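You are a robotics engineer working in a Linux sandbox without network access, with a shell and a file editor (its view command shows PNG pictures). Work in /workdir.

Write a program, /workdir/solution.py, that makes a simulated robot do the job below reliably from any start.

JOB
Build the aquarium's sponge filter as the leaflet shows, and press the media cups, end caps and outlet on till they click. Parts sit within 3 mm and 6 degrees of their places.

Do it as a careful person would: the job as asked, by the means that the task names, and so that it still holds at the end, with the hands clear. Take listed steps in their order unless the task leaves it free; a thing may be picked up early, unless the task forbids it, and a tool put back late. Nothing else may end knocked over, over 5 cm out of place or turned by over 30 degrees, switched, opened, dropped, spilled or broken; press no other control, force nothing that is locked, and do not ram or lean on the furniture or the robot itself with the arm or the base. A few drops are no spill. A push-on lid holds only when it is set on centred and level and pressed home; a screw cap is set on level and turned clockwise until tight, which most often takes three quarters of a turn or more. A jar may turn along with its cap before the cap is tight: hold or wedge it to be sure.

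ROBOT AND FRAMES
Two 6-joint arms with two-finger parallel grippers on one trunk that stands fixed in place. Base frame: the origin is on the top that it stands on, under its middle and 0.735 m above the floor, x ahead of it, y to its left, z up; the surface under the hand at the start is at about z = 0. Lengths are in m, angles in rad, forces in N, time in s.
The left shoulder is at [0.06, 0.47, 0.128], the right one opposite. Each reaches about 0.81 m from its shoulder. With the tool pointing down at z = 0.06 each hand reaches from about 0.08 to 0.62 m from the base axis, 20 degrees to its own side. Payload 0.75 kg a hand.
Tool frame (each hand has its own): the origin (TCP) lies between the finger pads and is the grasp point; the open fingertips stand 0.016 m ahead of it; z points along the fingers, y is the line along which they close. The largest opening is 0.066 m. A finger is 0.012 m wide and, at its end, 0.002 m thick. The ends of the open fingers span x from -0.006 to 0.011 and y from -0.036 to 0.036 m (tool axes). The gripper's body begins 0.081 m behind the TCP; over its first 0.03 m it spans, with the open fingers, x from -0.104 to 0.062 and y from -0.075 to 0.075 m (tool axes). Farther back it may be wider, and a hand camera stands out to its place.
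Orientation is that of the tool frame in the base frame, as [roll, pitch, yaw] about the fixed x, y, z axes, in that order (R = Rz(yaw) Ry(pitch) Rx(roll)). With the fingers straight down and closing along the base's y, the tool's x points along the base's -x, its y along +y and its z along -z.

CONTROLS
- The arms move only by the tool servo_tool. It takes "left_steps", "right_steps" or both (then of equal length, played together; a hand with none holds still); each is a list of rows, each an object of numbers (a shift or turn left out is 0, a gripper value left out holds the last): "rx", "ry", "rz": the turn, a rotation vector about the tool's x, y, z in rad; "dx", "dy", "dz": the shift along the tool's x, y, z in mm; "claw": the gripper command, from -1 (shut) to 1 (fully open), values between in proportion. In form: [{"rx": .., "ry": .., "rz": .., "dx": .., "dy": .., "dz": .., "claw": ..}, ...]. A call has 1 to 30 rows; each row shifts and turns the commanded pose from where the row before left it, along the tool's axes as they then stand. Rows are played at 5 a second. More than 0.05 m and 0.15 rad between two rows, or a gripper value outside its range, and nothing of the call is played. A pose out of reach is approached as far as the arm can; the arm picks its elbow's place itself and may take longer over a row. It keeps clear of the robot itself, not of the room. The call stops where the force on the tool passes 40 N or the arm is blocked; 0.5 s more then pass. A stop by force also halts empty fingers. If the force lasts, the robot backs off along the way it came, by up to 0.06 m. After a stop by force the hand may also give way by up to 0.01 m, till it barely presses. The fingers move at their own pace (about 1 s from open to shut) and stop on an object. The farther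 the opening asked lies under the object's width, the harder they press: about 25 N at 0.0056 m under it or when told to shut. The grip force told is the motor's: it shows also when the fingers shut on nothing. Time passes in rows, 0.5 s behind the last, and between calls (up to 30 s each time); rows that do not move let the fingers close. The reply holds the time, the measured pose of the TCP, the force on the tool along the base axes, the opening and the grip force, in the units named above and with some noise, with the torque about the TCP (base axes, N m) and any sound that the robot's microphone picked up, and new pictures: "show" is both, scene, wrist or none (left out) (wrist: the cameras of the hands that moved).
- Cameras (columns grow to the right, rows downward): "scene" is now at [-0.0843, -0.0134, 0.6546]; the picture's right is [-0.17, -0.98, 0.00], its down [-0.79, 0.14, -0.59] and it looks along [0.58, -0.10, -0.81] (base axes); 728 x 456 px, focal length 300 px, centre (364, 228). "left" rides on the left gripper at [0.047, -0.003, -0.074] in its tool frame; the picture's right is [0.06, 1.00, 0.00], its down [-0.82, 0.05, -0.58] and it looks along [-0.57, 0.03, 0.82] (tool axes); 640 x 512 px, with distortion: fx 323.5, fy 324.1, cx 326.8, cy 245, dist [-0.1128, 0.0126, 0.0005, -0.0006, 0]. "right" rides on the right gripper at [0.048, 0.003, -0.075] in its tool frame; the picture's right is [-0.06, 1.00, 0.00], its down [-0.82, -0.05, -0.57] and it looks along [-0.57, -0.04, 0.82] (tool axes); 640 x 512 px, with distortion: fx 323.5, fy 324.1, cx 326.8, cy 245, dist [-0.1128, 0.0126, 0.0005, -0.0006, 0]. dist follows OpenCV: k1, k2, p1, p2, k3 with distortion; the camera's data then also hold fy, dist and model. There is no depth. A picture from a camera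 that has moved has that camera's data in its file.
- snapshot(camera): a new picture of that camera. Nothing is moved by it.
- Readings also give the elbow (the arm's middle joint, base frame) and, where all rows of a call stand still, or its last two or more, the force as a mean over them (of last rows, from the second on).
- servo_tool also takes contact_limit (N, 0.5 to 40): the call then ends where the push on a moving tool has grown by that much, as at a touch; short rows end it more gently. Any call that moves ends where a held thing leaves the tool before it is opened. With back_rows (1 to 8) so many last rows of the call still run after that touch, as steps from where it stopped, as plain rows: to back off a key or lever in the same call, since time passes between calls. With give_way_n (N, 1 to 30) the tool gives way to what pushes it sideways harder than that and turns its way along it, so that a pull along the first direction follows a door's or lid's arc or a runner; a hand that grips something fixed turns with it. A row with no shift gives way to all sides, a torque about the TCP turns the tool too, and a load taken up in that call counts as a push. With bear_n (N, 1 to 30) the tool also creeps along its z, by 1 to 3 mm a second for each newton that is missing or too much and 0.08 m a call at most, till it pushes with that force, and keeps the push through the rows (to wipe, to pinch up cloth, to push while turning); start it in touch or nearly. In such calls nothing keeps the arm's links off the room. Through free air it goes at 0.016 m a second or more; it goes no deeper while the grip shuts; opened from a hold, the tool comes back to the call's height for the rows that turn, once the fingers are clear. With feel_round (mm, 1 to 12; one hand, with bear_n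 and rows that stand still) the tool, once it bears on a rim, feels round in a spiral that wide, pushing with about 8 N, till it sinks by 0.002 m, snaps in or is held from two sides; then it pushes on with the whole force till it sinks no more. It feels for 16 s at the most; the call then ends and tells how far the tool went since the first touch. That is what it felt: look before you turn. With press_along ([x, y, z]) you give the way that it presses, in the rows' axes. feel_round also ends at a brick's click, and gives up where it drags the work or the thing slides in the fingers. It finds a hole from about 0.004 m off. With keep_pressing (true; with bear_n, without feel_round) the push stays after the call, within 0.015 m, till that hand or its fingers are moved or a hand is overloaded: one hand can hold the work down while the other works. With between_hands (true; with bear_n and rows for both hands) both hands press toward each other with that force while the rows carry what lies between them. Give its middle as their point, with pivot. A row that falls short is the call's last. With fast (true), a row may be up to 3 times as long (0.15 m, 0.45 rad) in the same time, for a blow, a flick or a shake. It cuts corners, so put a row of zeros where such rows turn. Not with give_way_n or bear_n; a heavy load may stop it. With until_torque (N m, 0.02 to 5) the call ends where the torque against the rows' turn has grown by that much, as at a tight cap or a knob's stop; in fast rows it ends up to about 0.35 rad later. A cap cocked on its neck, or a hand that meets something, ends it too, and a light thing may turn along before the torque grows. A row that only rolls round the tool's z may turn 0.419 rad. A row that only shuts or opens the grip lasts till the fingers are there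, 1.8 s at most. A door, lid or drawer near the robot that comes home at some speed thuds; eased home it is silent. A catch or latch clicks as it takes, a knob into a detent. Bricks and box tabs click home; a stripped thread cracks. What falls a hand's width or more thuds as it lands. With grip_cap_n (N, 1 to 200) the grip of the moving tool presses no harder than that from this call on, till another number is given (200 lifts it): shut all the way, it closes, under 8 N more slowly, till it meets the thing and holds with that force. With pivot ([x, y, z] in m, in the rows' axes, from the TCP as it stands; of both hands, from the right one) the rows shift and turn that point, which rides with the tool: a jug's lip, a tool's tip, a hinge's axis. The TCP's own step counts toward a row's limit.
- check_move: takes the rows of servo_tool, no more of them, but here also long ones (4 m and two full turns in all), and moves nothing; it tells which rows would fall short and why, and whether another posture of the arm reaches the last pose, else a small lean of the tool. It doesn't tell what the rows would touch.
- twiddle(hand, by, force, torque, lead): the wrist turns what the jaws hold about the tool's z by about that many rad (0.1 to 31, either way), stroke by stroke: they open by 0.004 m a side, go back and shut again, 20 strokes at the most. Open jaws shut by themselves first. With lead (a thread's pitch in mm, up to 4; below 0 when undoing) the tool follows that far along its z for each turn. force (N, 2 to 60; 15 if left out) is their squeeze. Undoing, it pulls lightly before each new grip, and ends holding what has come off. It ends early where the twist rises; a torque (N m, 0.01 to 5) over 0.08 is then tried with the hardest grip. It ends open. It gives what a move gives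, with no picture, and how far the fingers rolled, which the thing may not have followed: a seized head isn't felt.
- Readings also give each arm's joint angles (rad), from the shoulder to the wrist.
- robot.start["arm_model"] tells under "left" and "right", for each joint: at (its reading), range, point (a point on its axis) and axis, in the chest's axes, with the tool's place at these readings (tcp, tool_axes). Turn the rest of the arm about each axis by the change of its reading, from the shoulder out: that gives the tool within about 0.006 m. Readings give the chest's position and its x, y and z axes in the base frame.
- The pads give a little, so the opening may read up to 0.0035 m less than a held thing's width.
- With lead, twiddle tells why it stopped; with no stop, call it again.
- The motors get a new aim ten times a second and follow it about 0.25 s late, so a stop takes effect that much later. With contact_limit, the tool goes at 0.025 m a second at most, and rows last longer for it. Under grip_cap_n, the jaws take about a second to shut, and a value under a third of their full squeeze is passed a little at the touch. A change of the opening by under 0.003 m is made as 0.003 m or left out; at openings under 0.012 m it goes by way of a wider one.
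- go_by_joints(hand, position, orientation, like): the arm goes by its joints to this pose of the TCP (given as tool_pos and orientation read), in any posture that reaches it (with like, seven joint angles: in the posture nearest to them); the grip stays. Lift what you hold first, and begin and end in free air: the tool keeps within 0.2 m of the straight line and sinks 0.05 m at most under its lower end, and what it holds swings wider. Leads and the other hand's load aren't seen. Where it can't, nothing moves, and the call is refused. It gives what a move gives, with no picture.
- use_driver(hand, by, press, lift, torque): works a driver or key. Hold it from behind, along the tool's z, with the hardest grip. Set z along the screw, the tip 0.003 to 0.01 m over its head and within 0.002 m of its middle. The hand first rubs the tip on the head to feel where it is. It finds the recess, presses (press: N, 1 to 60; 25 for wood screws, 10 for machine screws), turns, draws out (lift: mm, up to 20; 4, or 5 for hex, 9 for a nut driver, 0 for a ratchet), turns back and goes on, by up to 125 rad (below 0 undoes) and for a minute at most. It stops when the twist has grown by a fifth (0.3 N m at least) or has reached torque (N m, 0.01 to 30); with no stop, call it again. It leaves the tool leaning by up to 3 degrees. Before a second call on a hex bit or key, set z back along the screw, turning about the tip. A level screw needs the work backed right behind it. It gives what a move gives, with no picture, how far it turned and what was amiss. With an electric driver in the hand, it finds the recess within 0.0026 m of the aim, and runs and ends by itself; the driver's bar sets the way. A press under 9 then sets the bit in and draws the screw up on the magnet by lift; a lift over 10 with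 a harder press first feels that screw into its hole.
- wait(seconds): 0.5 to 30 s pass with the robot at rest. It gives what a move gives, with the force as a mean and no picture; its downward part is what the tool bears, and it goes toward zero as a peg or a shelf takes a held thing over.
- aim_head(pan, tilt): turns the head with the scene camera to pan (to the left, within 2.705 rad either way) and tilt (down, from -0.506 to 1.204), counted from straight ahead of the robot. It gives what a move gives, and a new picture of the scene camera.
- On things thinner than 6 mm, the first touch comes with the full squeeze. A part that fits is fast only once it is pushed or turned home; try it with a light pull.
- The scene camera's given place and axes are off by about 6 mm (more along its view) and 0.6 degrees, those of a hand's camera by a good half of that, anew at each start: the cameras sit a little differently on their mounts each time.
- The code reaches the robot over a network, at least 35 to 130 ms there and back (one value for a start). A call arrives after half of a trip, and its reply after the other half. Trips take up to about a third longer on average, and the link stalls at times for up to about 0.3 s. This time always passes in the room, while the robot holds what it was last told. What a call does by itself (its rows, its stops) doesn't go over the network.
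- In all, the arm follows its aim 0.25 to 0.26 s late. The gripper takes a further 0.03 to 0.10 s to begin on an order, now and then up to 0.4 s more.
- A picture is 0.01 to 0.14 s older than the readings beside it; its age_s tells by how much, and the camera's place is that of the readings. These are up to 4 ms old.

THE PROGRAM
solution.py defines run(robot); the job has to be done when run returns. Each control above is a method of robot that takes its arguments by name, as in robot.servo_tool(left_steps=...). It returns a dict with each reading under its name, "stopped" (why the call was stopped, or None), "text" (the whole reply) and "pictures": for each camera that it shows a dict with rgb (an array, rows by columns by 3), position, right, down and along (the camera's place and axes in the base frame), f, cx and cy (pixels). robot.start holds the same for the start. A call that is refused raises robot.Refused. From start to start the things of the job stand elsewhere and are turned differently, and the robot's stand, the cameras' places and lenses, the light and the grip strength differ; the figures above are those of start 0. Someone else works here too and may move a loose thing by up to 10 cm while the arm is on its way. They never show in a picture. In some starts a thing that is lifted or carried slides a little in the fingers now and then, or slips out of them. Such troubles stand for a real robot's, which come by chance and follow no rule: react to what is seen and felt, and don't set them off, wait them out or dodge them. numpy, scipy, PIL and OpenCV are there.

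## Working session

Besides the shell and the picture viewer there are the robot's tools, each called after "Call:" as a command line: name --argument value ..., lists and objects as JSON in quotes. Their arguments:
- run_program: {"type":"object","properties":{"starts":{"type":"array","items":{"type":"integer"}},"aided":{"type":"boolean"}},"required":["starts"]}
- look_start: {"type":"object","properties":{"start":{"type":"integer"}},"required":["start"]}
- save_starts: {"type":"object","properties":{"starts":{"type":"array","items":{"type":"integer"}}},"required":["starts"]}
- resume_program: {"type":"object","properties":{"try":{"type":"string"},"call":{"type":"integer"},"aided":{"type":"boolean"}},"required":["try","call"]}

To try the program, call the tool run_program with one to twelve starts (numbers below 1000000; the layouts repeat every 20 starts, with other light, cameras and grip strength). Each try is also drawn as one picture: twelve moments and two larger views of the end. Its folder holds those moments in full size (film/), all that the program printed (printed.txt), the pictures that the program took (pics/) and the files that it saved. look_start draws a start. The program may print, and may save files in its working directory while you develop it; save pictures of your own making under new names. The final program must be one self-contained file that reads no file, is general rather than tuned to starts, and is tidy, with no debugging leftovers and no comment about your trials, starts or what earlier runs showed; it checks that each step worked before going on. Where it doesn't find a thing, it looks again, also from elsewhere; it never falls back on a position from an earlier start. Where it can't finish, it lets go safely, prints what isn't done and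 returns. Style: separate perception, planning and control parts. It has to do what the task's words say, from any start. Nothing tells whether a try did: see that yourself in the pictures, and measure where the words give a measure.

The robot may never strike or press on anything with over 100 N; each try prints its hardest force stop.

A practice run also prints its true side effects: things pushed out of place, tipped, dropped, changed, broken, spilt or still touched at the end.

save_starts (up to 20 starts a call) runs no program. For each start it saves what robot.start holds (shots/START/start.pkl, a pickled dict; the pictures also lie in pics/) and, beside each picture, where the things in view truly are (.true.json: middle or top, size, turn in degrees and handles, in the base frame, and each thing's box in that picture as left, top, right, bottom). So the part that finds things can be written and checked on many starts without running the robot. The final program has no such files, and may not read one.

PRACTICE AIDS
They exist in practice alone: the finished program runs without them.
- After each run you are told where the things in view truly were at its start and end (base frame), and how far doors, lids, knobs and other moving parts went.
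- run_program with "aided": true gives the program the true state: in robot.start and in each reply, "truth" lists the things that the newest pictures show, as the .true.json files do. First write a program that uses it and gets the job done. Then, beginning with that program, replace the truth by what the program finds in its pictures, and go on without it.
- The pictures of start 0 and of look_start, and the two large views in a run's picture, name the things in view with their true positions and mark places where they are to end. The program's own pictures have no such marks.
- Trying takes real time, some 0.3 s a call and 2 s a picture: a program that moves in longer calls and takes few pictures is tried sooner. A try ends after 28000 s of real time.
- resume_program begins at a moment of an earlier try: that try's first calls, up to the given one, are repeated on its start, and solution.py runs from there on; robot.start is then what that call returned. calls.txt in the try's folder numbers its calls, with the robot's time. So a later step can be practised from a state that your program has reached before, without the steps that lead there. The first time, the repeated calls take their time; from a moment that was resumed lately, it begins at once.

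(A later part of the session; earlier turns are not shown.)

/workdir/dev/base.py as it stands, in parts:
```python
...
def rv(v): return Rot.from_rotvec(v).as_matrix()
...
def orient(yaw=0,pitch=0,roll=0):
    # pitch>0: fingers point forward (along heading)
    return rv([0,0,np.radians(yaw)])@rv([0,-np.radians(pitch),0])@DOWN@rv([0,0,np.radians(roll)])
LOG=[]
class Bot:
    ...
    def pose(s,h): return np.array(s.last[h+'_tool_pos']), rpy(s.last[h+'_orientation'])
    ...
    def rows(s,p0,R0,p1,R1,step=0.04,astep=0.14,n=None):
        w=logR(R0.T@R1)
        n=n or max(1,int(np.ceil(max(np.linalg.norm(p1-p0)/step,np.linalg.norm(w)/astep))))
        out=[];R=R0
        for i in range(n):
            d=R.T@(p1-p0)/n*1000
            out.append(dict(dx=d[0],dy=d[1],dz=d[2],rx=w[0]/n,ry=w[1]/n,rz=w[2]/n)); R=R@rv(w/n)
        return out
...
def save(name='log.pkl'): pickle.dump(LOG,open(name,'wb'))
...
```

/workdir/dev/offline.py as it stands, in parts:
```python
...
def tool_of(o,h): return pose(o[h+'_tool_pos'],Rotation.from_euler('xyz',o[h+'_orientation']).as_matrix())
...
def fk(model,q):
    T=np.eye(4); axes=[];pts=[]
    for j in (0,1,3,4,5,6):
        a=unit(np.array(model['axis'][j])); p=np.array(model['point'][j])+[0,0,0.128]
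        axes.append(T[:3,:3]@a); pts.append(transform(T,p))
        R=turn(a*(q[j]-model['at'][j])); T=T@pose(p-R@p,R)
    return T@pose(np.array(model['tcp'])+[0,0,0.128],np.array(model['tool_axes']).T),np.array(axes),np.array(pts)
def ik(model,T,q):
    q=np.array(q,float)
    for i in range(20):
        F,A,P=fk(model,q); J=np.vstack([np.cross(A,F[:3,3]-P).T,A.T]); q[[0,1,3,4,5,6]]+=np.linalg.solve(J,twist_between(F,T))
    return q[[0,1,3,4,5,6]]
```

```bash
cd /workdir; cat dev/offline.py; cat dev/base.py; cat dev/mont.py; cat dev/errmodel.py
```

```text
import pickle,re,json,glob,sys,time
for f in ('p1_geom','p2_solid'): exec(open(f'/workdir/dev/{f}.py').read())
PIXEL_CENTRE=0.5; FEWEST_EDGE_POINTS=12; EDGE_NOISE=0.6
_S=Solid.__init__
def _init(self,points,paint,top=None):
    _S(self,points,paint,top); self.pts=np.asarray(points,float)
Solid.__init__=_init
exec(open('/workdir/dev/p4_edges.py').read())
np.set_printoptions(precision=3, suppress=True, linewidth=160)
DIMS=dict(fl=100,fw=35,fh=26,fr=3,sp=62,sr=8,sh=34,sc=1,dot=5,
 cr=25,ch=46,cb=12,ct=34,cg=24.2,cho=9,cc=0.5,bl=440,bd=162.5,
 pr=8,ph=10,flr=14,flh=14,str=8,sth=86,stc=1,
 spr=26,sph=60,spho=9,capr=14,caph=18,capc=2,
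 colr=13.5,colh=16,colc=2,tr=9,th=160,
 orr=13.5,oh=35,oc=2,osr=8,osl=26.5,osh=23,oho=10,
 bw=18,bh=15,bho=9)
def shapes(d):
    S={}
    S['foot']=[box((-d['fw'],-d['fl'],0),(d['fw'],d['fl'],d['fh']),'black',rounding=d['fr'])]
    for k in (-1,0,1):
        pl=pose((0,k*d['sp']*MM,0))
        S['foot']+=[lathe([(d['sr'],d['fh']),(d['sr'],d['sh']-d['sc']),(d['sr']-d['sc'],d['sh'])],'green',place=pl),disc(d['dot'],d['sh'],'black',pl)]
    S['cup']=[lathe([(d['cr']-d['cc'],0),(d['cr'],d['cc']),(d['cr'],d['cb'])],'black'),lathe([(d['cg'],d['cb']),(d['cg'],d['ct'])],'glass'),lathe([(d['cr'],d['ct']),(d['cr'],d['ch'])],'black','slate'),disc(d['cho'],d['ch'],'black')]
    S['strainer']=[lathe([(d['pr']-1,0),(d['pr'],1),(d['pr'],d['ph'])],'green'),lathe([(d['flr'],d['ph']),(d['flr'],d['flh'])],'green'),lathe([(d['str'],d['flh']),(d['str'],d['sth']-d['stc']),(d['str']-d['stc'],d['sth'])],'green')]
    S['sponge']=[lathe([(d['spr'],0),(d['spr'],d['sph'])],'blue'),disc(d['spho'],d['sph'],'deep blue')]
    S['cap']=[lathe([(d['capr'],0),(d['capr'],d['caph']-d['capc']),(d['capr']-d['capc'],d['caph'])],'black')]
    S['tube']=[lathe([(d['colr'],0),(d['colr'],d['colh']-d['colc']),(d['colr']-d['colc'],d['colh'])],'black'),lathe([(d['tr'],d['colh']),(d['tr'],d['th']-1),(d['tr']-1,d['th'])],'clear green')]
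    pl=pose((0,0,d['osh']*MM),turn(Y*np.pi/2))
    S['outlet']=[lathe([(d['orr'],0),(d['orr'],d['oh']-d['oc']),(d['orr']-d['oc'],d['oh'])],'green'),disc(d['oho'],0,'deep green'),lathe([(d['osr'],0),(d['osr'],d['osl'])],'green',place=pl),disc(d['osr']-1.5,d['osl'],'black',pl)]
    S['block']=[box((-d['bw'],-d['bw'],0),(d['bw'],d['bw'],d['bh']),'wood'),disc(d['bho'],d['bh'],'bore')]
    S['board']=[box((-d['bd'],-d['bl'],-9),(d['bd'],d['bl'],0),'board'),box((-200,-480,-10),(200,480,-9),'wood')]
    return S
KIND={'strainer':'strainer','filter sponge':'sponge','lift tube':'tube','media cup':'cup','end cap':'cap','outlet':'outlet','weighted filter foot':'foot','work board':'board'}
def true_things(start):
    out=[]
    for t in json.load(open(f'/workdir/shots/{start%20}/pics/000_scene.true.json'))['things']:
        k=KIND.get(t['name'])
        if k and t['tilt']==0: out.append([k,pose([t['centre'][0],t['centre'][1],0.009])])
    return out
def draw(pic,things,scale=2,gamma=0.75):
    im=cv2.resize((255*(pic.rgb/255)**gamma).astype(np.uint8)[...,::-1],None,fx=scale,fy=scale,interpolation=cv2.INTER_CUBIC)
    for i,(s,T) in enumerate(things):
        o=Outline(pic,s,T,things[:i]+things[i+1:])
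        for p in o.pixels: cv2.circle(im,tuple(np.round(((p+.5)*scale-.5)*16).astype(int)),12,(0,0,255),-1,cv2.LINE_AA,4)
    return im

FING=dict(tz=16.6,tx0=-2.4,tx1=7.6,ty=1.6,mz=-36.6,mx0=-21.6,mx1=18.2,my0=5.3,my1=25.1,bz=-74,bx0=-35,bx1=19.7,by0=9.1,by1=29,kx=16.1,kz=-50,kr=10.9,ky0=6.5,ky1=30.5,my2=20)
def finger(d,s):
    P=[(x,s*y,d['tz']) for x in (d['tx0'],d['tx1']) for y in (0,d['ty'])]
    P+=[(d['mx0'],s*d['my0'],d['mz']),(d['mx0'],s*d['my2'],d['mz']),(d['mx1'],s*d['my0'],d['mz']),(d['mx1'],s*d['my1'],d['mz'])]
    Q=P[4:]+[(x,s*y,d['bz']) for x in (d['bx0'],d['bx1']) for y in (d['by0'],d['by1'])]
    K=[(d['kx']+d['kr']*np.cos(a),s*y,d['kz']+d['kr']*np.sin(a)) for a in np.arange(16)*np.pi/8 for y in (d['ky0'],d['ky1'])]
    return [Solid(np.array(p)*MM,'finger') for p in (P,Q,K)]
def tool_of(o,h): return pose(o[h+'_tool_pos'],Rotation.from_euler('xyz',o[h+'_orientation']).as_matrix())
def sample_anchor(solids,points):
    """for each 3D sample: solid index, vertex a, vertex b, fraction"""
    best=np.full(len(points),1e9); out=np.zeros((len(points),4))
    for k,s in enumerate(solids):
        a,b=s.ends[:,0],s.ends[:,1]; d=b-a
        t=np.clip(((points[:,None]-a)*d).sum(2)/(d*d).sum(1),0,1)
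        e=np.linalg.norm(points[:,None]-a-t[...,None]*d,axis=2); j=e.argmin(1); r=np.arange(len(points)); m=e[r,j]<best
        ia=np.linalg.norm(a[j][:,None]-s.pts,axis=2).argmin(1); ib=np.linalg.norm(b[j][:,None]-s.pts,axis=2).argmin(1)
        out[m]=np.c_[np.full(len(r),k),ia,ib,t[r,j]][m]; best[m]=e[r,j][m]
    return out
def anchor_points(solids,A):
    P=np.zeros((len(A),3))
    for k,s in enumerate(solids):
        m=A[:,0]==k; t=A[m,3:]
        P[m]=s.pts[A[m,1].astype(int)]*(1-t)+s.pts[A[m,2].astype(int)]*t
    return P
def fk(model,q):
    T=np.eye(4); axes=[];pts=[]
    for j in (0,1,3,4,5,6):
        a=unit(np.array(model['axis'][j])); p=np.array(model['point'][j])+[0,0,0.128]
        axes.append(T[:3,:3]@a); pts.append(transform(T,p))
        R=turn(a*(q[j]-model['at'][j])); T=T@pose(p-R@p,R)
    return T@pose(np.array(model['tcp'])+[0,0,0.128],np.array(model['tool_axes']).T),np.array(axes),np.array(pts)
def ik(model,T,q):
    q=np.array(q,float)
    for i in range(20):
        F,A,P=fk(model,q); J=np.vstack([np.cross(A,F[:3,3]-P).T,A.T]); q[[0,1,3,4,5,6]]+=np.linalg.solve(J,twist_between(F,T))
    return q[[0,1,3,4,5,6]]
import numpy as np, cv2, pickle, time
from scipy.spatial.transform import Rotation as Rot
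np.set_printoptions(precision=4, suppress=True, linewidth=160)
def rpy(o): return Rot.from_euler('xyz', o).as_matrix()
def rv(v): return Rot.from_rotvec(v).as_matrix()
def logR(R): return Rot.from_matrix(R).as_rotvec()
DOWN=np.diag([-1.,1,-1])
def orient(yaw=0,pitch=0,roll=0):
    # pitch>0: fingers point forward (along heading)
    return rv([0,0,np.radians(yaw)])@rv([0,-np.radians(pitch),0])@DOWN@rv([0,0,np.radians(roll)])
LOG=[]
class Bot:
    def __init__(s,robot):
        s.r=robot; s.last=robot.start; s.n=0
    def pose(s,h): return np.array(s.last[h+'_tool_pos']), rpy(s.last[h+'_orientation'])
    def rec(s,tag,out):
        s.last={**s.last,**out}; LOG.append((tag,out)); return out
    def rows(s,p0,R0,p1,R1,step=0.04,astep=0.14,n=None):
        w=logR(R0.T@R1)
        n=n or max(1,int(np.ceil(max(np.linalg.norm(p1-p0)/step,np.linalg.norm(w)/astep))))
        out=[];R=R0
        for i in range(n):
            d=R.T@(p1-p0)/n*1000
            out.append(dict(dx=d[0],dy=d[1],dz=d[2],rx=w[0]/n,ry=w[1]/n,rz=w[2]/n)); R=R@rv(w/n)
        return out
    def move(s,h,p,R=None,claw=None,tag='',step=0.04,**kw):
        p0,R0=s.pose(h); R=R0 if R is None else R; p=np.array(p,float)
        rows=s.rows(p0,R0,p,R,step=step)
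        if claw is not None: rows[0]['claw']=claw
        while rows:
            out=s.rec(tag,s.r.servo_tool(**{h+'_steps':rows[:30]},**(kw if len(rows)<=30 else {}))); rows=rows[30:]
        p1,R1=s.pose(h)
        say(tag,h,'t',out['time_s'],'err mm',(p1-p)*1000,'deg',np.degrees(logR(R1@R.T)),'F',out[h+'_ft_force'],out['stopped'])
        return out
def save(name='log.pkl'): pickle.dump(LOG,open(name,'wb'))
CAMP=np.array([0.0475,0,-0.0745])
def look(P,yaw,pitch,d,ang=17):
    R=orient(yaw,pitch); a=np.radians(ang)
    ray=R@np.array([-np.sin(a),0,np.cos(a)])
    return np.array(P)-d*ray-R@CAMP, R
def say(*a):
    with open('say.txt','a') as f: print(*a,file=f)
#!/usr/bin/env python3
# mont.py out cols scale x0,y0,x1,y1 files...
import sys,cv2,numpy as np
out,cols,sc,crop=sys.argv[1],int(sys.argv[2]),float(sys.argv[3]),sys.argv[4]
ims=[]
for f in sys.argv[5:]:
    im=cv2.imread(f)
    if crop!='-':
        x0,y0,x1,y1=map(int,crop.split(',')); im=im[y0:y1,x0:x1]
    if 'left' in f or 'right' in f: im=cv2.rotate(im,cv2.ROTATE_180)
    im=cv2.resize(im,None,fx=sc,fy=sc,interpolation=cv2.INTER_CUBIC if sc>1 else cv2.INTER_AREA)
    im=(255*(im/255.)**0.75).astype(np.uint8)
    cv2.putText(im,f.split('/')[-1][:-4],(3,14),0,0.5,(0,255,255),1)
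    ims.append(im)
H=max(i.shape[0] for i in ims);W=max(i.shape[1] for i in ims)
ims=[cv2.copyMakeBorder(i,0,H-i.shape[0],0,W-i.shape[1],0) for i in ims]
while len(ims)%cols: ims.append(np.zeros_like(ims[0]))
cv2.imwrite(out,np.vstack([np.hstack(ims[i:i+cols]) for i in range(0,len(ims),cols)]))
exec(open('/workdir/dev/offline.py').read())
np.set_printoptions(precision=2)
views,world,d=pickle.load(open('/workdir/dev/ba.pkl','rb'))
D={}
for v in views:
    if v['tag'] not in ('cal','foot*','cup*','strainer*'): continue
    c=v['cam'];o=v['o']; q=np.array(o[c+'_joint angles']); T,A,P=fk(v['model'],q); Tr=tool_of(o,c)
    J=np.vstack([np.cross(A,T[:3,3]-P).T,A.T]); e=twist_between(Tr,v['C']@v['mount'])
    tau=J.T@np.r_[o[c+'_ft_force'],o[c+'_wrist_torque']]
    masses=[(0.8,(P[1]+P[2])/2,2),(0.7,(P[2]+P[4])/2,3),(0.9,P[4]*0.55+T[:3,3]*0.45,5)]
    G=np.array([sum(A[j]@np.cross(p-P[j],[0,0,-9.8*m]) for m,p,n in masses if j<n) for j in range(6)])
    if q[3]<0.5: print('skip',v['start'],c,e[:3]*1000); continue
    D.setdefault((v['start'],c),[]).append(dict(J=J,e=e,tau=tau,G=G,T=Tr,q=q[[0,1,3,4,5,6]],A=A,P=P))
Wt=np.r_[[1000]*3,[1/DEG/0.25]*3]
def model(name,x):
    J=x['J']; cols=[J]; R=x['T'][:3,:3]
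    Jv=J.copy(); Jv[3:]=0
    if 'p' in name: cols.append(np.eye(6)[:,:3]*.1)
    if 'w' in name: cols.append(np.eye(6)[:,3:])
    if 't' in name: cols.append(both(R)*np.r_[.1,.1,.1,1,1,1])
    if 'v' in name: cols.append(Jv)
    if 'g' in name: cols.append((J*x['G'])[:,1:5]*.2)
    if 'f' in name: cols.append((J*x['tau'])[:,:5]*.1)
    if 's' in name: cols.append(J*(x['q']-[1,.3,1.4,0,1.2,0]))
    if 'l' in name: cols.append(np.array([np.r_[x['P'][2]-x['P'][1],0,0,0],np.r_[x['P'][4]-x['P'][2],0,0,0]]).T)
    return np.hstack(cols)
def second(x,dq):
    T=np.eye(4)
    for j in range(6): R=turn(x['A'][j]*dq[j]); T=T@pose(x['P'][j]-R@x['P'][j],R)
    return twist_between(x['T'],T@x['T'])-x['J']@dq
for name in ('','p','w','t','v','g','f','s','l','gf','pt','pg','tg','ptg','ptgf','ptsl','ptgsl'):
    res=[];th={}
    for k,xs in D.items():
        A=np.vstack([model(name,x)*Wt[:,None] for x in xs]); t=np.zeros(A.shape[1])
        for it in range(3):
            b=np.concatenate([(x['e']-second(x,t[:6]))*Wt for x in xs]); Hh=np.linalg.inv(A.T@A+np.eye(A.shape[1])/0.05**2); t=Hh@A.T@b
        r=(b-A@t); 
        for i in range(len(xs)): a=A[6*i:6*i+6]; res.append(np.linalg.solve(np.eye(6)-a@Hh@a.T,r[6*i:6*i+6])*np.r_[1,1,1,.25,.25,.25])
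        th[k]=np.degrees(t)
    print(name.ljust(6),'LOO rms',np.sqrt(np.mean(np.square(res),0)),'med',1.48*np.median(np.abs(res),0))
    if name=='t': print([(i,r.round(1).tolist()) for i,r in enumerate(res) if np.abs(r).max()>2])
    if name in sys.argv[1:]:
        for k in th: print('   ',k,th[k])
```

```bash
cd /workdir; cat dev/ba2.py; cat dev/fit_finger.py | head -50; python3 - <<'E'
import pickle
v,w,d=pickle.load(open('/workdir/dev/ba.pkl','rb'))
print({k:round(x,2) for k,x in d.items()})
s=pickle.load(open('/workdir/shots/0/start.pkl','rb'))
print(s.keys()); print(s['arm_model']); print(s['text'])
import json
print(json.dumps(json.load(open('/workdir/shots/2/pics/000_scene.true.json')))[:4000])
E
```

```text
import os; os.environ['OMP_NUM_THREADS']='1'; os.environ['OPENBLAS_NUM_THREADS']='1'
exec(open('/workdir/dev/offline.py').read())
def hand(w): return [Solid(so.pts+[0,s*w/2,0],'finger') for s in (-1,1) for so in finger(FING,s)]
HAND=hand(0.0659)
if os.path.exists('/tmp/ba.pkl'): views,world,d=pickle.load(open('/tmp/ba.pkl','rb')); d={**DIMS,**d}
else:
    views=[v for v in pickle.load(open('/tmp/views.pkl','rb')) if v['tag']=='cal' and v['start']!=13 or v['tag']=='foot*']
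    world={s:true_things(s) for s in (0,5,7)}; d=dict(DIMS)
kinds=sys.argv[1].split(','); widths=list(map(float,sys.argv[2].split(',')))
for a in sys.argv[3:]: d[a.split('=')[0]]=float(a.split('=')[1])
truth={s:true_things(s) for s in world}
names=list(d); objs=[(s,i) for s in world for i in range(len(world[s]))]
for it,width in enumerate(widths):
    S=shapes(d); dep={}
    for n in names:
        Sp=shapes({**d,n:d[n]+0.01})
        for k in S:
            if any(np.abs(a.pts-b.pts).max()>0 for a,b in zip(S[k],Sp[k])): dep.setdefault(k,[]).append((names.index(n),Sp[k]))
    nd=len(names)+3; no=6*len(objs); N=nd+no+6*len(views); H=np.zeros((N,N)); g=np.zeros(N); stat={}
    for vi,v in enumerate(views):
        p=Picture(v['cam'],v['data']); Ci=inverse(v['C']); th=[(S[k],Ci@T) for k,T in world[v['start']]]+[(HAND,v['mount'])]
        for i,(k,T) in enumerate(world[v['start']]):
            if k not in kinds: continue
            F=th[i][1]; o=Outline(p,S[k],F,th[:i]+th[i+1:])
            if len(o)<12: continue
            like,off=o.search(int(2*width+2)); W=like*np.exp(-.5*(off/width)**2); j=W.argmax(1); r=np.arange(len(j)); wt=W[r,j]; of=off[r,j]
            stat.setdefault(k,[]).append((wt,of))
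            Jp=np.einsum('nk,nkj->nj',o.normals,o.motion(F))@both(Ci[:3,:3]); Jc=-Jp@lever(T[:3,3]-v['C'][:3,3])
            A=sample_anchor(S[k],o.points); u0=p.project(transform(F,anchor_points(S[k],A)))
            Jd=np.array([((p.project(transform(F,anchor_points(e,A)))-u0)*o.normals).sum(1)/0.01 for _,e in dep.get(k,[])]).reshape(-1,len(o)).T
            lum=np.sign(o.step[:,0])*(np.abs(o.step[:,0])>0.5)
            J=np.c_[Jd,o.normals,lum,Jp,Jc]; idx=np.r_[[a for a,_ in dep.get(k,[])],nd-3+np.arange(3),nd+6*objs.index((v['start'],i))+np.arange(6),nd+no+6*vi+np.arange(6)].astype(int)
            H[np.ix_(idx,idx)]+=J.T*wt@J*2; g[idx]+=J.T*wt@of*2
    for i,n in enumerate(names): H[i,i]+=1/4 if n not in('fl','fw') else 1e6
    H[nd-3:nd,nd-3:nd]+=np.eye(3)*(10 if os.environ.get('FREE') else 1e9)
    for j,(s,i) in enumerate(objs):
        k,T=world[s][i]; idx=nd+6*j+np.arange(6); sg=np.array([.3e-3,.3e-3,1e-6,1e-6,1e-6,1e-2 if k in('foot','block') else 1e-6]); T0=truth[s][i][1] if i<len(truth[s]) else T
        if i>=len(truth[s]): sg[:2]=5e-3
        if k=='outlet': sg[2:]=[1e-3,.05,.05,.05]
        H[idx,idx]+=1/sg**2; g[idx]+=twist_between(T,T0)/sg**2
    for vi in range(len(views)): idx=nd+no+6*vi+np.arange(6); H[idx,idx]+=1/np.array([.01]*3+[.05]*3)**2
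    x=np.linalg.solve(H,g)
    for i,n in enumerate(names): d[n]+=x[i]
    for j,(s,i) in enumerate(objs): world[s][i][1]=nudged(world[s][i][1],x[nd+6*j:][:6])
    for vi,v in enumerate(views): v['C']=nudged(v['C'],x[nd+no+6*vi:][:6])
    print(width,x[nd-3:nd],' '.join(f"{k}:{np.mean(w>.3):.2f}/{np.sqrt(np.average(o**2,weights=w+1e-9)):.2f}" for k in stat for w,o in [map(np.concatenate,zip(*stat[k]))]))
print({n:round(float(v),2) for n,v in d.items() if abs(v-DIMS[n])>1e-3})
if not os.environ.get('FREE'): pickle.dump((views,world,d),open('/tmp/ba.pkl','wb'))
exec(open('/workdir/dev/offline.py').read())
data=[]
L=pickle.load(open('/workdir/runs/006_start0/log.pkl','rb'))
for t,o in L:
    if t=='fing':
        for c,d in o['pictures'].items(): data.append(((0,c),Picture(c,d),tool_of(o,c),o[c+'_width']))
for i in range(20):
    o=pickle.load(open(f'/workdir/shots/{i}/start.pkl','rb'))
    for c in ('left','right'): data.append(((i,c),Picture(c,o['pictures'][c]),tool_of(o,c),o[c+'_width']))
mount={}
for k,p,T,w in data: mount.setdefault(k,inverse(p.reported)@T)
nom=dict(mount); keys=list(mount); names=list(FING); d=dict(FING)
for k in keys[:6]: print(k,inverse(nom[k])[:3,3]*1000,np.degrees(turn_vector(nom[k][:3,:3])))
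def hand(d,w):
    out=[]
    for s in (-1,1):
        for so in finger(d,s): out.append(Solid(so.pts+[0,s*w/2,0],'finger'))
    return out
prior=np.diag([2.5*MM,2.5*MM,4*MM]+[0.35*DEG]*3)**2
for it in range(9):
    N=len(names)+6*len(keys); H=np.zeros((N,N)); g=np.zeros(N); qs=[];res=[]
    pert=[{**d,n:d[n]+0.01} for n in names]; cache={}
    for k,p,T,w in data:
        w=round(w,4)
        if w not in cache: cache[w]=(hand(d,w),[hand(e,w) for e in pert])
        S,Sp=cache[w]
        cov=lever(np.array([0,0,0.09]))@prior@lever(np.array([0,0,0.09])).T
        if it<4:
            m=Match(p,[S[0],S[3]],nom[k],cov,[([S[1],S[2],S[4],S[5]],nom[k])]); mount[k]=m.frame if k[0] or w>0.06 else mount[k]
        o=Outline(p,S,mount[k],[]); like,off=o.search(10 if it<4 else 3); width=[6,5,4,3,2,1.5,1,1,1][it]
        W=like*np.exp(-.5*(off/width)**2); j=W.argmax(1); r=np.arange(len(j)); wt=W[r,j]; of=off[r,j]; qs.append(np.mean(wt>0.3)); res+=list(of[wt>0.3])
        wt=wt*np.where(o.points[:,2]>-0.03,1,0.1)*(3 if k[0]==0 else 1)
        Jp=np.einsum('nk,nkj->nj',o.normals,o.motion(mount[k])); A=sample_anchor(S,o.points)
        u0=p.project(transform(mount[k],anchor_points(S,A)))
        Jd=np.array([((p.project(transform(mount[k],anchor_points(e,A)))-u0)*o.normals).sum(1)/0.01 for e in Sp]).T
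        idx=np.r_[np.arange(len(names)),len(names)+6*keys.index(k)+np.arange(6)]; J=np.c_[Jd,Jp]
        H[np.ix_(idx,idx)]+=J.T*wt@J; g[idx]+=J.T*wt@of
    for i,k in enumerate(keys):
        idx=len(names)+6*i+np.arange(6); Lv=lever(nom[k][:3,3]); Pi=np.linalg.inv(Lv@prior@Lv.T)
        H[np.ix_(idx,idx)]+=Pi; g[idx]+=Pi@twist_between(mount[k],nom[k])
    for i,n in enumerate(names): H[i,i]+=1/4+0.3; g[i]+=(FING[n]-d[n])/4
    x=np.linalg.solve(H,g)
    for i,n in enumerate(names): d[n]+=x[i]
    for i,k in enumerate(keys): mount[k]=nudged(mount[k],x[len(names)+6*i:][:6])
    print(it,np.mean(qs),np.min(qs),np.std(res))
print({n:round(float(v),2) for n,v in d.items()})
E=np.array([twist_between(inverse(nom[k]),inverse(mount[k])) for k in keys])*np.r_[[1000]*3,[1/DEG]*3]
print(E.mean(0),E.std(0)); print(E[:6])
ims=[draw(p,[(hand(d,w),mount[k])],1,0.55) for k,p,T,w in [data[i] for i in (0,2,3,5,20,31)]]
cv2.imwrite('/tmp/a.png',np.vstack([np.hstack(ims[:3]),np.hstack(ims[3:])])[:, :])
{'fl': np.float64(100.03), 'fw': np.float64(34.92), 'fh': np.float64(24.18), 'fr': np.float64(5.03), 'sp': np.float64(64.23), 'sr': np.float64(7.94), 'sh': np.float64(34.47), 'sc': np.float64(1.3), 'dot': np.float64(4.86), 'cr': np.float64(25.04), 'ch': np.float64(46.04), 'cb': np.float64(15.84), 'ct': np.float64(34.07), 'cg': np.float64(25.8), 'cho': np.float64(7.63), 'cc': np.float64(0.17), 'bl': np.float64(439.48), 'bd': np.float64(161.96), 'pr': np.float64(7.57), 'ph': np.float64(11.53), 'flr': np.float64(13.91), 'flh': np.float64(15.23), 'str': np.float64(7.9), 'sth': np.float64(86.34), 'stc': np.float64(1.1), 'spr': np.float64(25.71), 'sph': np.float64(60.18), 'spho': np.float64(8.15), 'capr': np.float64(13.79), 'caph': np.float64(17.72), 'capc': np.float64(1.46), 'colr': np.float64(13.22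), 'colh': np.float64(19.95), 'colc': np.float64(3.53), 'tr': np.float64(8.71), 'th': np.float64(160.0), 'orr': np.float64(13.47), 'oh': np.float64(34.96), 'oc': np.float64(3.93), 'osr': np.float64(8.25), 'osl': np.float64(26.11), 'osh': np.float64(22.68), 'oho': np.float64(9.08), 'bw': np.float64(20.11), 'bh': np.float64(13.61), 'bho': np.float64(8.95)}
dict_keys(['stopped', 'text', 'time_s', 'left_tool_pos', 'left_orientation', 'left_ft_force', 'left_wrist_torque', 'left_width', 'left_grip_force', 'left_joint angles', 'left_elbow', 'right_tool_pos', 'right_orientation', 'right_ft_force', 'right_wrist_torque', 'right_width', 'right_grip_force', 'right_joint angles', 'right_elbow', 'chest position', 'chest axes', 'head pan, tilt', 'pictures', 'arm_model'])
{'left': {'at': [0.92258, 0.3639, 0.0, 1.08001, 0.0, 1.71548, 0.9163], 'range': [[-3.05433, 3.05433], [-1.81514, 1.22173], [0.0, 0.0], [0.03491, 3.10669], [-3.05433, 3.05433], [-1.8326, 2.19911], [-3.05433, 3.05433]], 'point': [[0.06, 0.47, -0.048], [0.06, 0.47, 0.0], [0.06, 0.47, 0.0], [0.1581, 0.3405, 0.2592], [0.2778, 0.1824, 0.2845], [0.3377, 0.1033, 0.2971], [0.3366, 0.1048, 0.1924]], 'axis': [[0.0, 0.0, -1.0], [0.7972, 0.6037, 0.0], [0.0, 0.0, 0.0], [0.7972, 0.6037, 0.0], [-0.5989, 0.7908, -0.1265], [0.7972, 0.6037, 0.0], [0.0108, -0.0143, 0.9998]], 'slides': [False, False, False, False, False, False, False], 'tcp': [0.3356, 0.1061, 0.0974], 'tool_axes': [[-0.9999, 0.0054, 0.0101], [0.0055, 0.9999, 0.0142], [-0.01, 0.0143, -0.9998]]}, 'right': {'at': [0.90007, 0.24504, 0.0, 1.25524, -0.0007, 1.65736, 0.89623], 'range': [[-3.05433, 3.05433], [-1.81514, 1.22173], [0.0, 0.0], [0.03491, 3.10669], [-3.05433, 3.05433], [-1.8326, 2.19911], [-3.05433, 3.05433]], 'point': [[0.06, -0.47, -0.048], [0.06, -0.47, 0.0], [0.06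, -0.47, 0.0], [0.1411, -0.3677, 0.2766], [0.2651, -0.2114, 0.2907], [0.3271, -0.1333, 0.2978], [0.3261, -0.1347, 0.193]], 'axis': [[0.0, 0.0, 1.0], [-0.7834, 0.6215, 0.0], [0.0, 0.0, 0.0], [-0.7834, 0.6215, 0.0], [0.62, 0.7814, 0.0704], [-0.7833, 0.6216, -0.0006], [-0.0095, -0.013, -0.9999]], 'slides': [False, False, False, False, False, False, False], 'tcp': [0.3253, -0.1359, 0.098], 'tool_axes': [[-1.0, -0.003, 0.0087], [-0.0031, 0.9999, -0.013], [-0.0087, -0.013, -0.9999]]}}
time_s: 0.0
left_tool_pos: [0.3357, 0.106, 0.2255]
left_orientation: [3.127, -0.01, 3.137]
left_ft_force: [-0.4, 0.2, 0.8]
left_wrist_torque: [-0.01, -0.01, -0.01]
left_width: 0.0659
left_grip_force: 0.1
left_joint angles: [0.923, 0.365, 0.0, 1.08, 0.0, 1.716, 0.916]
left_elbow: [0.1581, 0.341, 0.387]
right_tool_pos: [0.3253, -0.136, 0.2259]
right_orientation: [-3.129, -0.009, -3.138]
right_ft_force: [0.4, 0.1, 0.7]
right_wrist_torque: [-0.01, 0.01, -0.01]
right_width: 0.0659
right_grip_force: 0.1
right_joint angles: [0.901, 0.244, 0.0, 1.255, 0.0, 1.658, 0.895]
right_elbow: [0.1412, -0.368, 0.405]
chest position: [-0.0002, 0.0001, 0.128]
chest axes: [[1.0, 0.0, 0.0], [0.0, 1.0, 0.0], [0.0, 0.0, 1.0]]
head pan, tilt: [-0.175, 0.937]
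{"time_s": 0.0, "things": [{"name": "strainer", "centre": [0.484, 0.12, 0.052], "size": [0.028, 0.028, 0.086], "yaw": -166.0, "tilt": 0, "foot_top_z": [0.009, 0.095], "box": [378, 200, 388, 226]}, {"name": "filter sponge", "centre": [0.36, 0.354, 0.039], "size": [0.052, 0.051, 0.06], "yaw": -90.0, "tilt": 0, "foot_top_z": [0.009, 0.069], "box": [271, 219, 296, 249]}, {"name": "strainer", "centre": [0.419, -0.113, 0.035], "size": [0.028, 0.028, 0.086], "yaw": -39.0, "tilt": 66, "foot_top_z": [0.0, 0.07], "box": [454, 244, 487, 266]}, {"name": "filter sponge", "centre": [0.398, -0.252, 0.039], "size": [0.052, 0.051, 0.06], "yaw": -109.0, "tilt": 0, "foot_top_z": [0.009, 0.069], "box": [515, 257, 549, 290]}, {"name": "lift tube", "centre": [0.469, 0.055, 0.089], "size": [0.027, 0.027, 0.16], "yaw": -90.0, "tilt": 0, "foot_top_z": [0.009, 0.169], "box": [400, 211, 412, 237]}, {"name": "media cup", "centre": [0.486, 0.19, 0.032], "size": [0.05, 0.049, 0.046], "yaw": 39.0, "tilt": 0, "foot_top_z": [0.009, 0.055], "box": [349, 201, 368, 226]}, {"name": "end cap", "centre": [0.323, 0.28, 0.018], "size": [0.028, 0.028, 0.018], "yaw": -18.0, "tilt": 0, "foot_top_z": [0.009, 0.027], "box": [301, 250, 313, 263]}, {"name": "media cup", "centre": [0.278, -0.239, 0.032], "size": [0.05, 0.049, 0.046], "yaw": -164.0, "tilt": 0, "foot_top_z": [0.009, 0.055], "box": [512, 305, 546, 337]}, {"name": "end cap", "centre": [0.461, -0.328, 0.018], "size": [0.028, 0.028, 0.018], "yaw": 75.0, "tilt": 0, "foot_top_z": [0.009, 0.027], "box": [550, 258, 566, 271]}, {"name": "outlet", "centre": [0.414, -0.082, 0.021], "size": [0.027, 0.04, 0.035], "yaw": 94.0, "tilt": 90, "foot_top_z": [0.005, 0.038], "box": [448, 250, 465, 266]}, {"name": "weighted filter foot", "centre": [0.34, -0.015, 0.026], "size":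 [0.2, 0.07, 0.034], "yaw": -90.0, "tilt": 0, "foot_top_z": [0.009, 0.043], "box": [382, 254, 470, 300]}, {"name": "work board", "centre": [0.362, -0.015, 0.012], "size": [0.88, 0.325, 0.024], "yaw": -90.0, "tilt": 0, "foot_top_z": [0.0, 0.024], "box": [231, 196, 647, 393]}, {"name": "leaflet", "centre": [0.654, 0.049, 0.133], "size": [0.42, 0.193, 0.265], "yaw": -89.0, "tilt": 0, "foot_top_z": [0.0, 0.265], "box": [343, 91, 519, 226]}]}
```

View /workdir/start0/pics/000_scene.png

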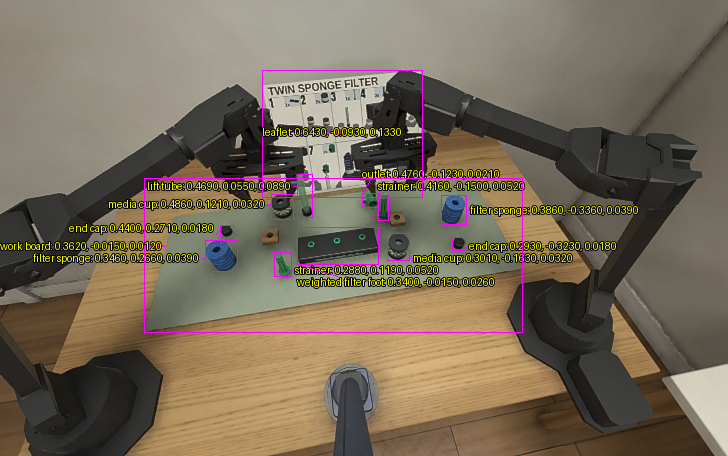

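```bash
cd /workdir; cat dev/base.py > solution.py; cat >> solution.py <<'E'
def run(robot):
    b=Bot(robot); rng=np.random.default_rng(1); LOG.append(('start',{k:v for k,v in robot.start.items() if k!='pictures'},None))
    cmd={h:b.pose(h) for h in ('left','right')}
    def go(tag,T,n=None,still=0,**kw):
        n=n or max(len(b.rows(*cmd[h],*T[h])) for h in T)
        steps={h+'_steps':b.rows(*cmd[h],*T[h],n=n)+[dict(dx=0)]*still for h in T}
        o=robot.servo_tool(**steps,**kw); cmd.update(T); LOG.append((tag,o,dict(cmd),n,still))
    for P in (dict(left=([0.33,0.17,0.20],-30,20),right=([0.36,-0.2,0.27],50,35)),dict(left=([0.42,0.33,0.15],-10,0),right=([0.34,-0.02,0.15],20,20)),dict(left=([0.34,0.02,0.22],-50,40),right=([0.3,-0.35,0.15],0,30))):
        T={h:(np.array(p),orient(y,t)) for h,(p,y,t) in P.items()}
        go('big',T); go('still',T,still=2)
        for i in range(22):
            s=rng.choice([0.002,0.005,0.012])
            go('rnd',{h:(T[h][0]+rng.normal(size=3)*s,rv(rng.normal(size=3)*s*2)@T[h][1]) for h in T},n=int(rng.choice([2,4])))
            if i%5==0: go('still',dict(cmd))
        for d in ([0,0,-1],[0,0,1],[1,0,0]):
            for i in range(7): go('line',{h:(cmd[h][0]+np.array(d)*0.003,cmd[h][1]) for h in T})
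        LOG.append(('wait',robot.wait(seconds=5),dict(cmd),0,0))
    save()
E
```

```text
(no output)
```

Call:
run_program --starts '[0,5,7]'

```text
start 0: the program ran to its end; ended at 171 s after 153 calls; force stops 0; side effects: none; picture: runs/007_start0/film.png
truly, at the start (base frame, m): strainer middle [0.288, 0.119, 0.052], turned -114.0 degrees; filter sponge middle [0.346, 0.266, 0.039], turned -109.0 degrees; strainer middle [0.416, -0.15, 0.052], turned 152.0 degrees; filter sponge middle [0.386, -0.336, 0.039], turned 97.0 degrees; lift tube middle [0.469, 0.055, 0.089], turned -90.0 degrees; media cup middle [0.486, 0.121, 0.032], turned 167.0 degrees; end cap middle [0.44, 0.271, 0.018], turned 98.0 degrees; media cup middle [0.301, -0.163, 0.032], turned -56.0 degrees; end cap middle [0.293, -0.323, 0.018], turned -134.0 degrees; outlet middle [0.476, -0.123, 0.021], turned 94.0 degrees; weighted filter foot middle [0.34, -0.015, 0.026], turned -90.0 degrees; work board middle [0.362, -0.015, 0.012], turned -90.0 degrees; leaflet middle [0.643, -0.093, 0.133], turned -89.0 degrees
truly, at the end (base frame, m): strainer middle [0.288, 0.119, 0.052], turned -114.0 degrees; filter sponge middle [0.346, 0.266, 0.039], turned -109.0 degrees; strainer middle [0.416, -0.15, 0.052], turned 152.0 degrees; filter sponge middle [0.386, -0.336, 0.039], turned 97.0 degrees; lift tube middle [0.469, 0.055, 0.089], turned -90.0 degrees; media cup middle [0.486, 0.121, 0.032], turned 167.0 degrees; end cap middle [0.44, 0.271, 0.018], turned 98.0 degrees; media cup middle [0.301, -0.163, 0.032], turned -56.0 degrees; end cap middle [0.293, -0.323, 0.018], turned -134.0 degrees; outlet middle [0.476, -0.123, 0.021], turned 94.0 degrees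; weighted filter foot middle [0.34, -0.015, 0.026], turned -90.0 degrees; work board middle [0.362, -0.015, 0.012], turned -90.0 degrees; leaflet middle [0.643, -0.093, 0.133], turned -89.0 degrees

start 5: the program ran to its end; ended at 179 s after 153 calls; force stops 0; side effects: none; picture: runs/007_start5/film.png
truly, at the start (base frame, m): strainer middle [0.454, 0.146, 0.052], turned 77.0 degrees; filter sponge middle [0.317, 0.34, 0.039], turned -34.0 degrees; strainer middle [0.486, -0.224, 0.052], turned 41.0 degrees; filter sponge middle [0.373, -0.368, 0.039], turned 110.0 degrees; lift tube middle [0.469, 0.055, 0.089], turned -90.0 degrees; media cup middle [0.312, 0.139, 0.032], turned -70.0 degrees; end cap middle [0.404, 0.277, 0.018], turned -108.0 degrees; media cup middle [0.484, -0.154, 0.032], turned 25.0 degrees; end cap middle [0.31, -0.248, 0.018], turned 51.0 degrees; outlet middle [0.43, -0.024, 0.021], turned 153.0 degrees; weighted filter foot middle [0.34, -0.015, 0.026], turned -90.0 degrees; work board middle [0.362, -0.015, 0.012], turned -90.0 degrees; leaflet middle [0.652, 0.047, 0.133], turned -93.0 degrees
truly, at the end (base frame, m): strainer middle [0.454, 0.146, 0.052], turned 77.0 degrees; filter sponge middle [0.317, 0.34, 0.039], turned -34.0 degrees; strainer middle [0.486, -0.224, 0.052], turned 41.0 degrees; filter sponge middle [0.373, -0.368, 0.039], turned 110.0 degrees; lift tube middle [0.469, 0.055, 0.089], turned -90.0 degrees; media cup middle [0.312, 0.139, 0.032], turned -70.0 degrees; end cap middle [0.404, 0.277, 0.018], turned -108.0 degrees; media cup middle [0.484, -0.154, 0.032], turned 25.0 degrees; end cap middle [0.31, -0.248, 0.018], turned 51.0 degrees; outlet middle [0.43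, -0.024, 0.021], turned 153.0 degrees; weighted filter foot middle [0.34, -0.015, 0.026], turned -90.0 degrees; work board middle [0.362, -0.015, 0.012], turned -90.0 degrees; leaflet middle [0.652, 0.047, 0.133], turned -93.0 degrees

start 7: the program ran to its end; ended at 166 s after 153 calls; force stops 0; side effects: none; picture: runs/007_start7/film.png
truly, at the start (base frame, m): strainer middle [0.473, -0.139, 0.052], turned 60.0 degrees; filter sponge middle [0.368, 0.27, 0.039], turned -109.0 degrees; strainer middle [0.35, -0.167, 0.052], turned -177.0 degrees; filter sponge middle [0.389, -0.359, 0.039], turned -15.0 degrees; lift tube middle [0.469, 0.055, 0.089], turned -90.0 degrees; media cup middle [0.33, 0.168, 0.032], turned -133.0 degrees; end cap middle [0.448, 0.28, 0.018], turned -19.0 degrees; media cup middle [0.28, -0.19, 0.032], turned -90.0 degrees; end cap middle [0.478, -0.28, 0.018], turned -137.0 degrees; outlet middle [0.454, -0.084, 0.021], turned -80.0 degrees; weighted filter foot middle [0.34, -0.015, 0.026], turned -90.0 degrees; work board middle [0.362, -0.015, 0.012], turned -90.0 degrees; leaflet middle [0.665, 0.011, 0.133], turned -90.0 degrees
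truly, at the end (base frame, m): strainer middle [0.473, -0.139, 0.052], turned 60.0 degrees; filter sponge middle [0.368, 0.27, 0.039], turned -109.0 degrees; strainer middle [0.35, -0.167, 0.052], turned -177.0 degrees; filter sponge middle [0.389, -0.359, 0.039], turned -15.0 degrees; lift tube middle [0.469, 0.055, 0.089], turned -90.0 degrees; media cup middle [0.33, 0.168, 0.032], turned -133.0 degrees; end cap middle [0.448, 0.28, 0.018], turned -19.0 degrees; media cup middle [0.28, -0.19, 0.032], turned -90.0 degrees; end cap middle [0.478, -0.28, 0.018], turned -137.0 degrees; outlet middle [0.454, -0.084, 0.021], turned -80.0 degrees; weighted filter foot middle [0.34, -0.015, 0.026], turned -90.0 degrees; work board middle [0.362, -0.015, 0.012], turned -90.0 degrees; leaflet middle [0.665, 0.011, 0.133], turned -90.0 degrees
```

```bash
cd /workdir; cat > dev/lag1.py <<'E'
exec(open('/workdir/dev/offline.py').read())
def plot(series,W=1400,H=130,name='/tmp/a.png'):
    ims=[]
    for title,ys in series:
        im=np.full((H,W,3),255,np.uint8); a=np.concatenate([np.ravel(y) for y in ys]); lo,hi=np.percentile(a,1),np.percentile(a,99); m=(hi-lo)*.1; lo-=m;hi+=m
        cv2.line(im,(0,int(H*hi/(hi-lo))),(W,int(H*hi/(hi-lo))),(200,200,200))
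        for y,c in zip(ys,[(0,0,255),(255,0,0),(0,150,0),(0,0,0)]):
            p=np.c_[np.linspace(0,W,len(y)),H*(hi-np.array(y))/(hi-lo)].astype(np.int32); cv2.polylines(im,[p],False,c,1,cv2.LINE_AA)
        cv2.putText(im,f'{title} {lo:.2f}..{hi:.2f}',(3,12),0,0.45,(0,0,0),1); im[-1]=0; ims.append(im)
    cv2.imwrite(name,np.vstack(ims))
def load(run,h):
    L=pickle.load(open(f'/workdir/runs/{run}/log.pkl','rb')); m=L[0][1]['arm_model'][h]; D=[]
    for tag,o,cmd,n,still in L[1:]:
        q7=np.array(o[h+'_joint angles']); T,A,P=fk(m,q7); Tr=tool_of(o,h)
        q=ik(m,Tr,q7); qc=ik(m,pose(*cmd[h]),q7)
        J=np.vstack([np.cross(A,T[:3,3]-P).T,A.T]); tau=J.T@np.r_[o[h+'_ft_force'],o[h+'_wrist_torque']]
        masses=[(0.8,(P[1]+P[2])/2,2),(0.7,(P[2]+P[4])/2,3),(0.9,P[4]*0.55+T[:3,3]*0.45,5)]
        G=np.array([sum(A[j]@np.cross(p-P[j],[0,0,-9.8*m]) for m,p,n in masses if j<n) for j in range(6)])
        D.append(dict(tag=tag,q=q,qc=qc,tau=tau,G=G,J=J,T=Tr,C=pose(*cmd[h]),t=o['time_s'],q7=q7,n=n))
    return {k:np.array([d[k] for d in D]) for k in D[0]}
if __name__=='__main__':
    D=load(sys.argv[1],sys.argv[2]); S=[]
    for j in range(6):
        lag=np.degrees(D['qc']-D['q'])[:,j]; A=np.c_[D['tau'][:,j],D['G'][:,j],np.ones(len(lag))]; c=np.linalg.lstsq(A,lag,rcond=None)[0]
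        print(j,c,np.std(lag-A@c))
        dq=np.degrees(np.diff(D['q'][:,j],prepend=D['q'][0,j]))
        S.append((f'j{j}',[lag,A@c,np.clip(dq,-.5,.5)]))
    plot(S,H=170)
E
export OPENBLAS_NUM_THREADS=1; for r in 007_start5 007_start7 007_start0; do for h in right left; do echo $r $h; python3 dev/lag1.py $r $h; done; done
```

```text
007_start5 right
0 [-0.005  0.    -0.077] 0.2395799855892523
1 [-0.013 -0.12   0.742] 0.47150899031334526
2 [-0.133 -0.112  0.182] 0.32827002490648827
3 [ 0.379 -0.161 -0.017] 0.3091962130139025
4 [-0.003  1.155 -0.329] 0.32377707185613686
5 [ 2.18   0.    -0.025] 0.3337158621765564
007_start5 left
0 [-0.141  0.     0.072] 0.1750229369932486
1 [-0.065 -0.116  0.516] 0.5009069075336883
2 [-0.151  0.812 -3.148] 0.30924532000670935
3 [-0.325  4.485 -0.443] 0.24544435425155414
4 [ 0.064 -1.037  0.215] 0.28653688570467956
5 [ 1.315  0.    -0.006] 0.30551241022312015
007_start7 right
0 [-0.043  0.    -0.12 ] 0.2480418691463737
1 [-0.018 -0.134  0.844] 0.5138228620098805
2 [-0.149 -0.256  0.71 ] 0.3159237769543067
3 [ 0.14   0.852 -0.194] 0.30681960053213886
4 [ 0.045  1.187 -0.377] 0.2657952830351444
5 [ 1.218  0.    -0.116] 0.3717547298876992
007_start7 left
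0 [-0.078  0.     0.078] 0.15182893847454326
1 [-0.017 -0.024  0.018] 0.5099699739716194
2 [-0.161  0.129 -0.497] 0.26143751272314175
3 [-0.375  4.621 -0.487] 0.2488012142631193
4 [ 0.073 -0.377  0.067] 0.31105043106165337
5 [1.29  0.    0.183] 0.28516974478096707
007_start0 right
0 [ 0.014  0.    -0.167] 0.29034280167234977
1 [-0.023 -0.124  0.842] 0.5245177052866421
2 [-0.143  0.025 -0.372] 0.3285783347475665
3 [ 0.297  0.816 -0.141] 0.27795888713959893
4 [ 0.039  1.067 -0.407] 0.30610130631671034
5 [ 0.365  0.    -0.123] 0.4170618513100386
007_start0 left
0 [-0.166  0.     0.108] 0.22053314481995726
1 [-0.036 -0.071  0.365] 0.5433983214585
2 [-0.168 -0.138  0.47 ] 0.280971866510682
3 [-0.345  6.421 -0.506] 0.35156276090751964
4 [ 0.069 -0.165  0.058] 0.27292821055314864
5 [2.047 0.    0.101] 0.37413993022764847
```

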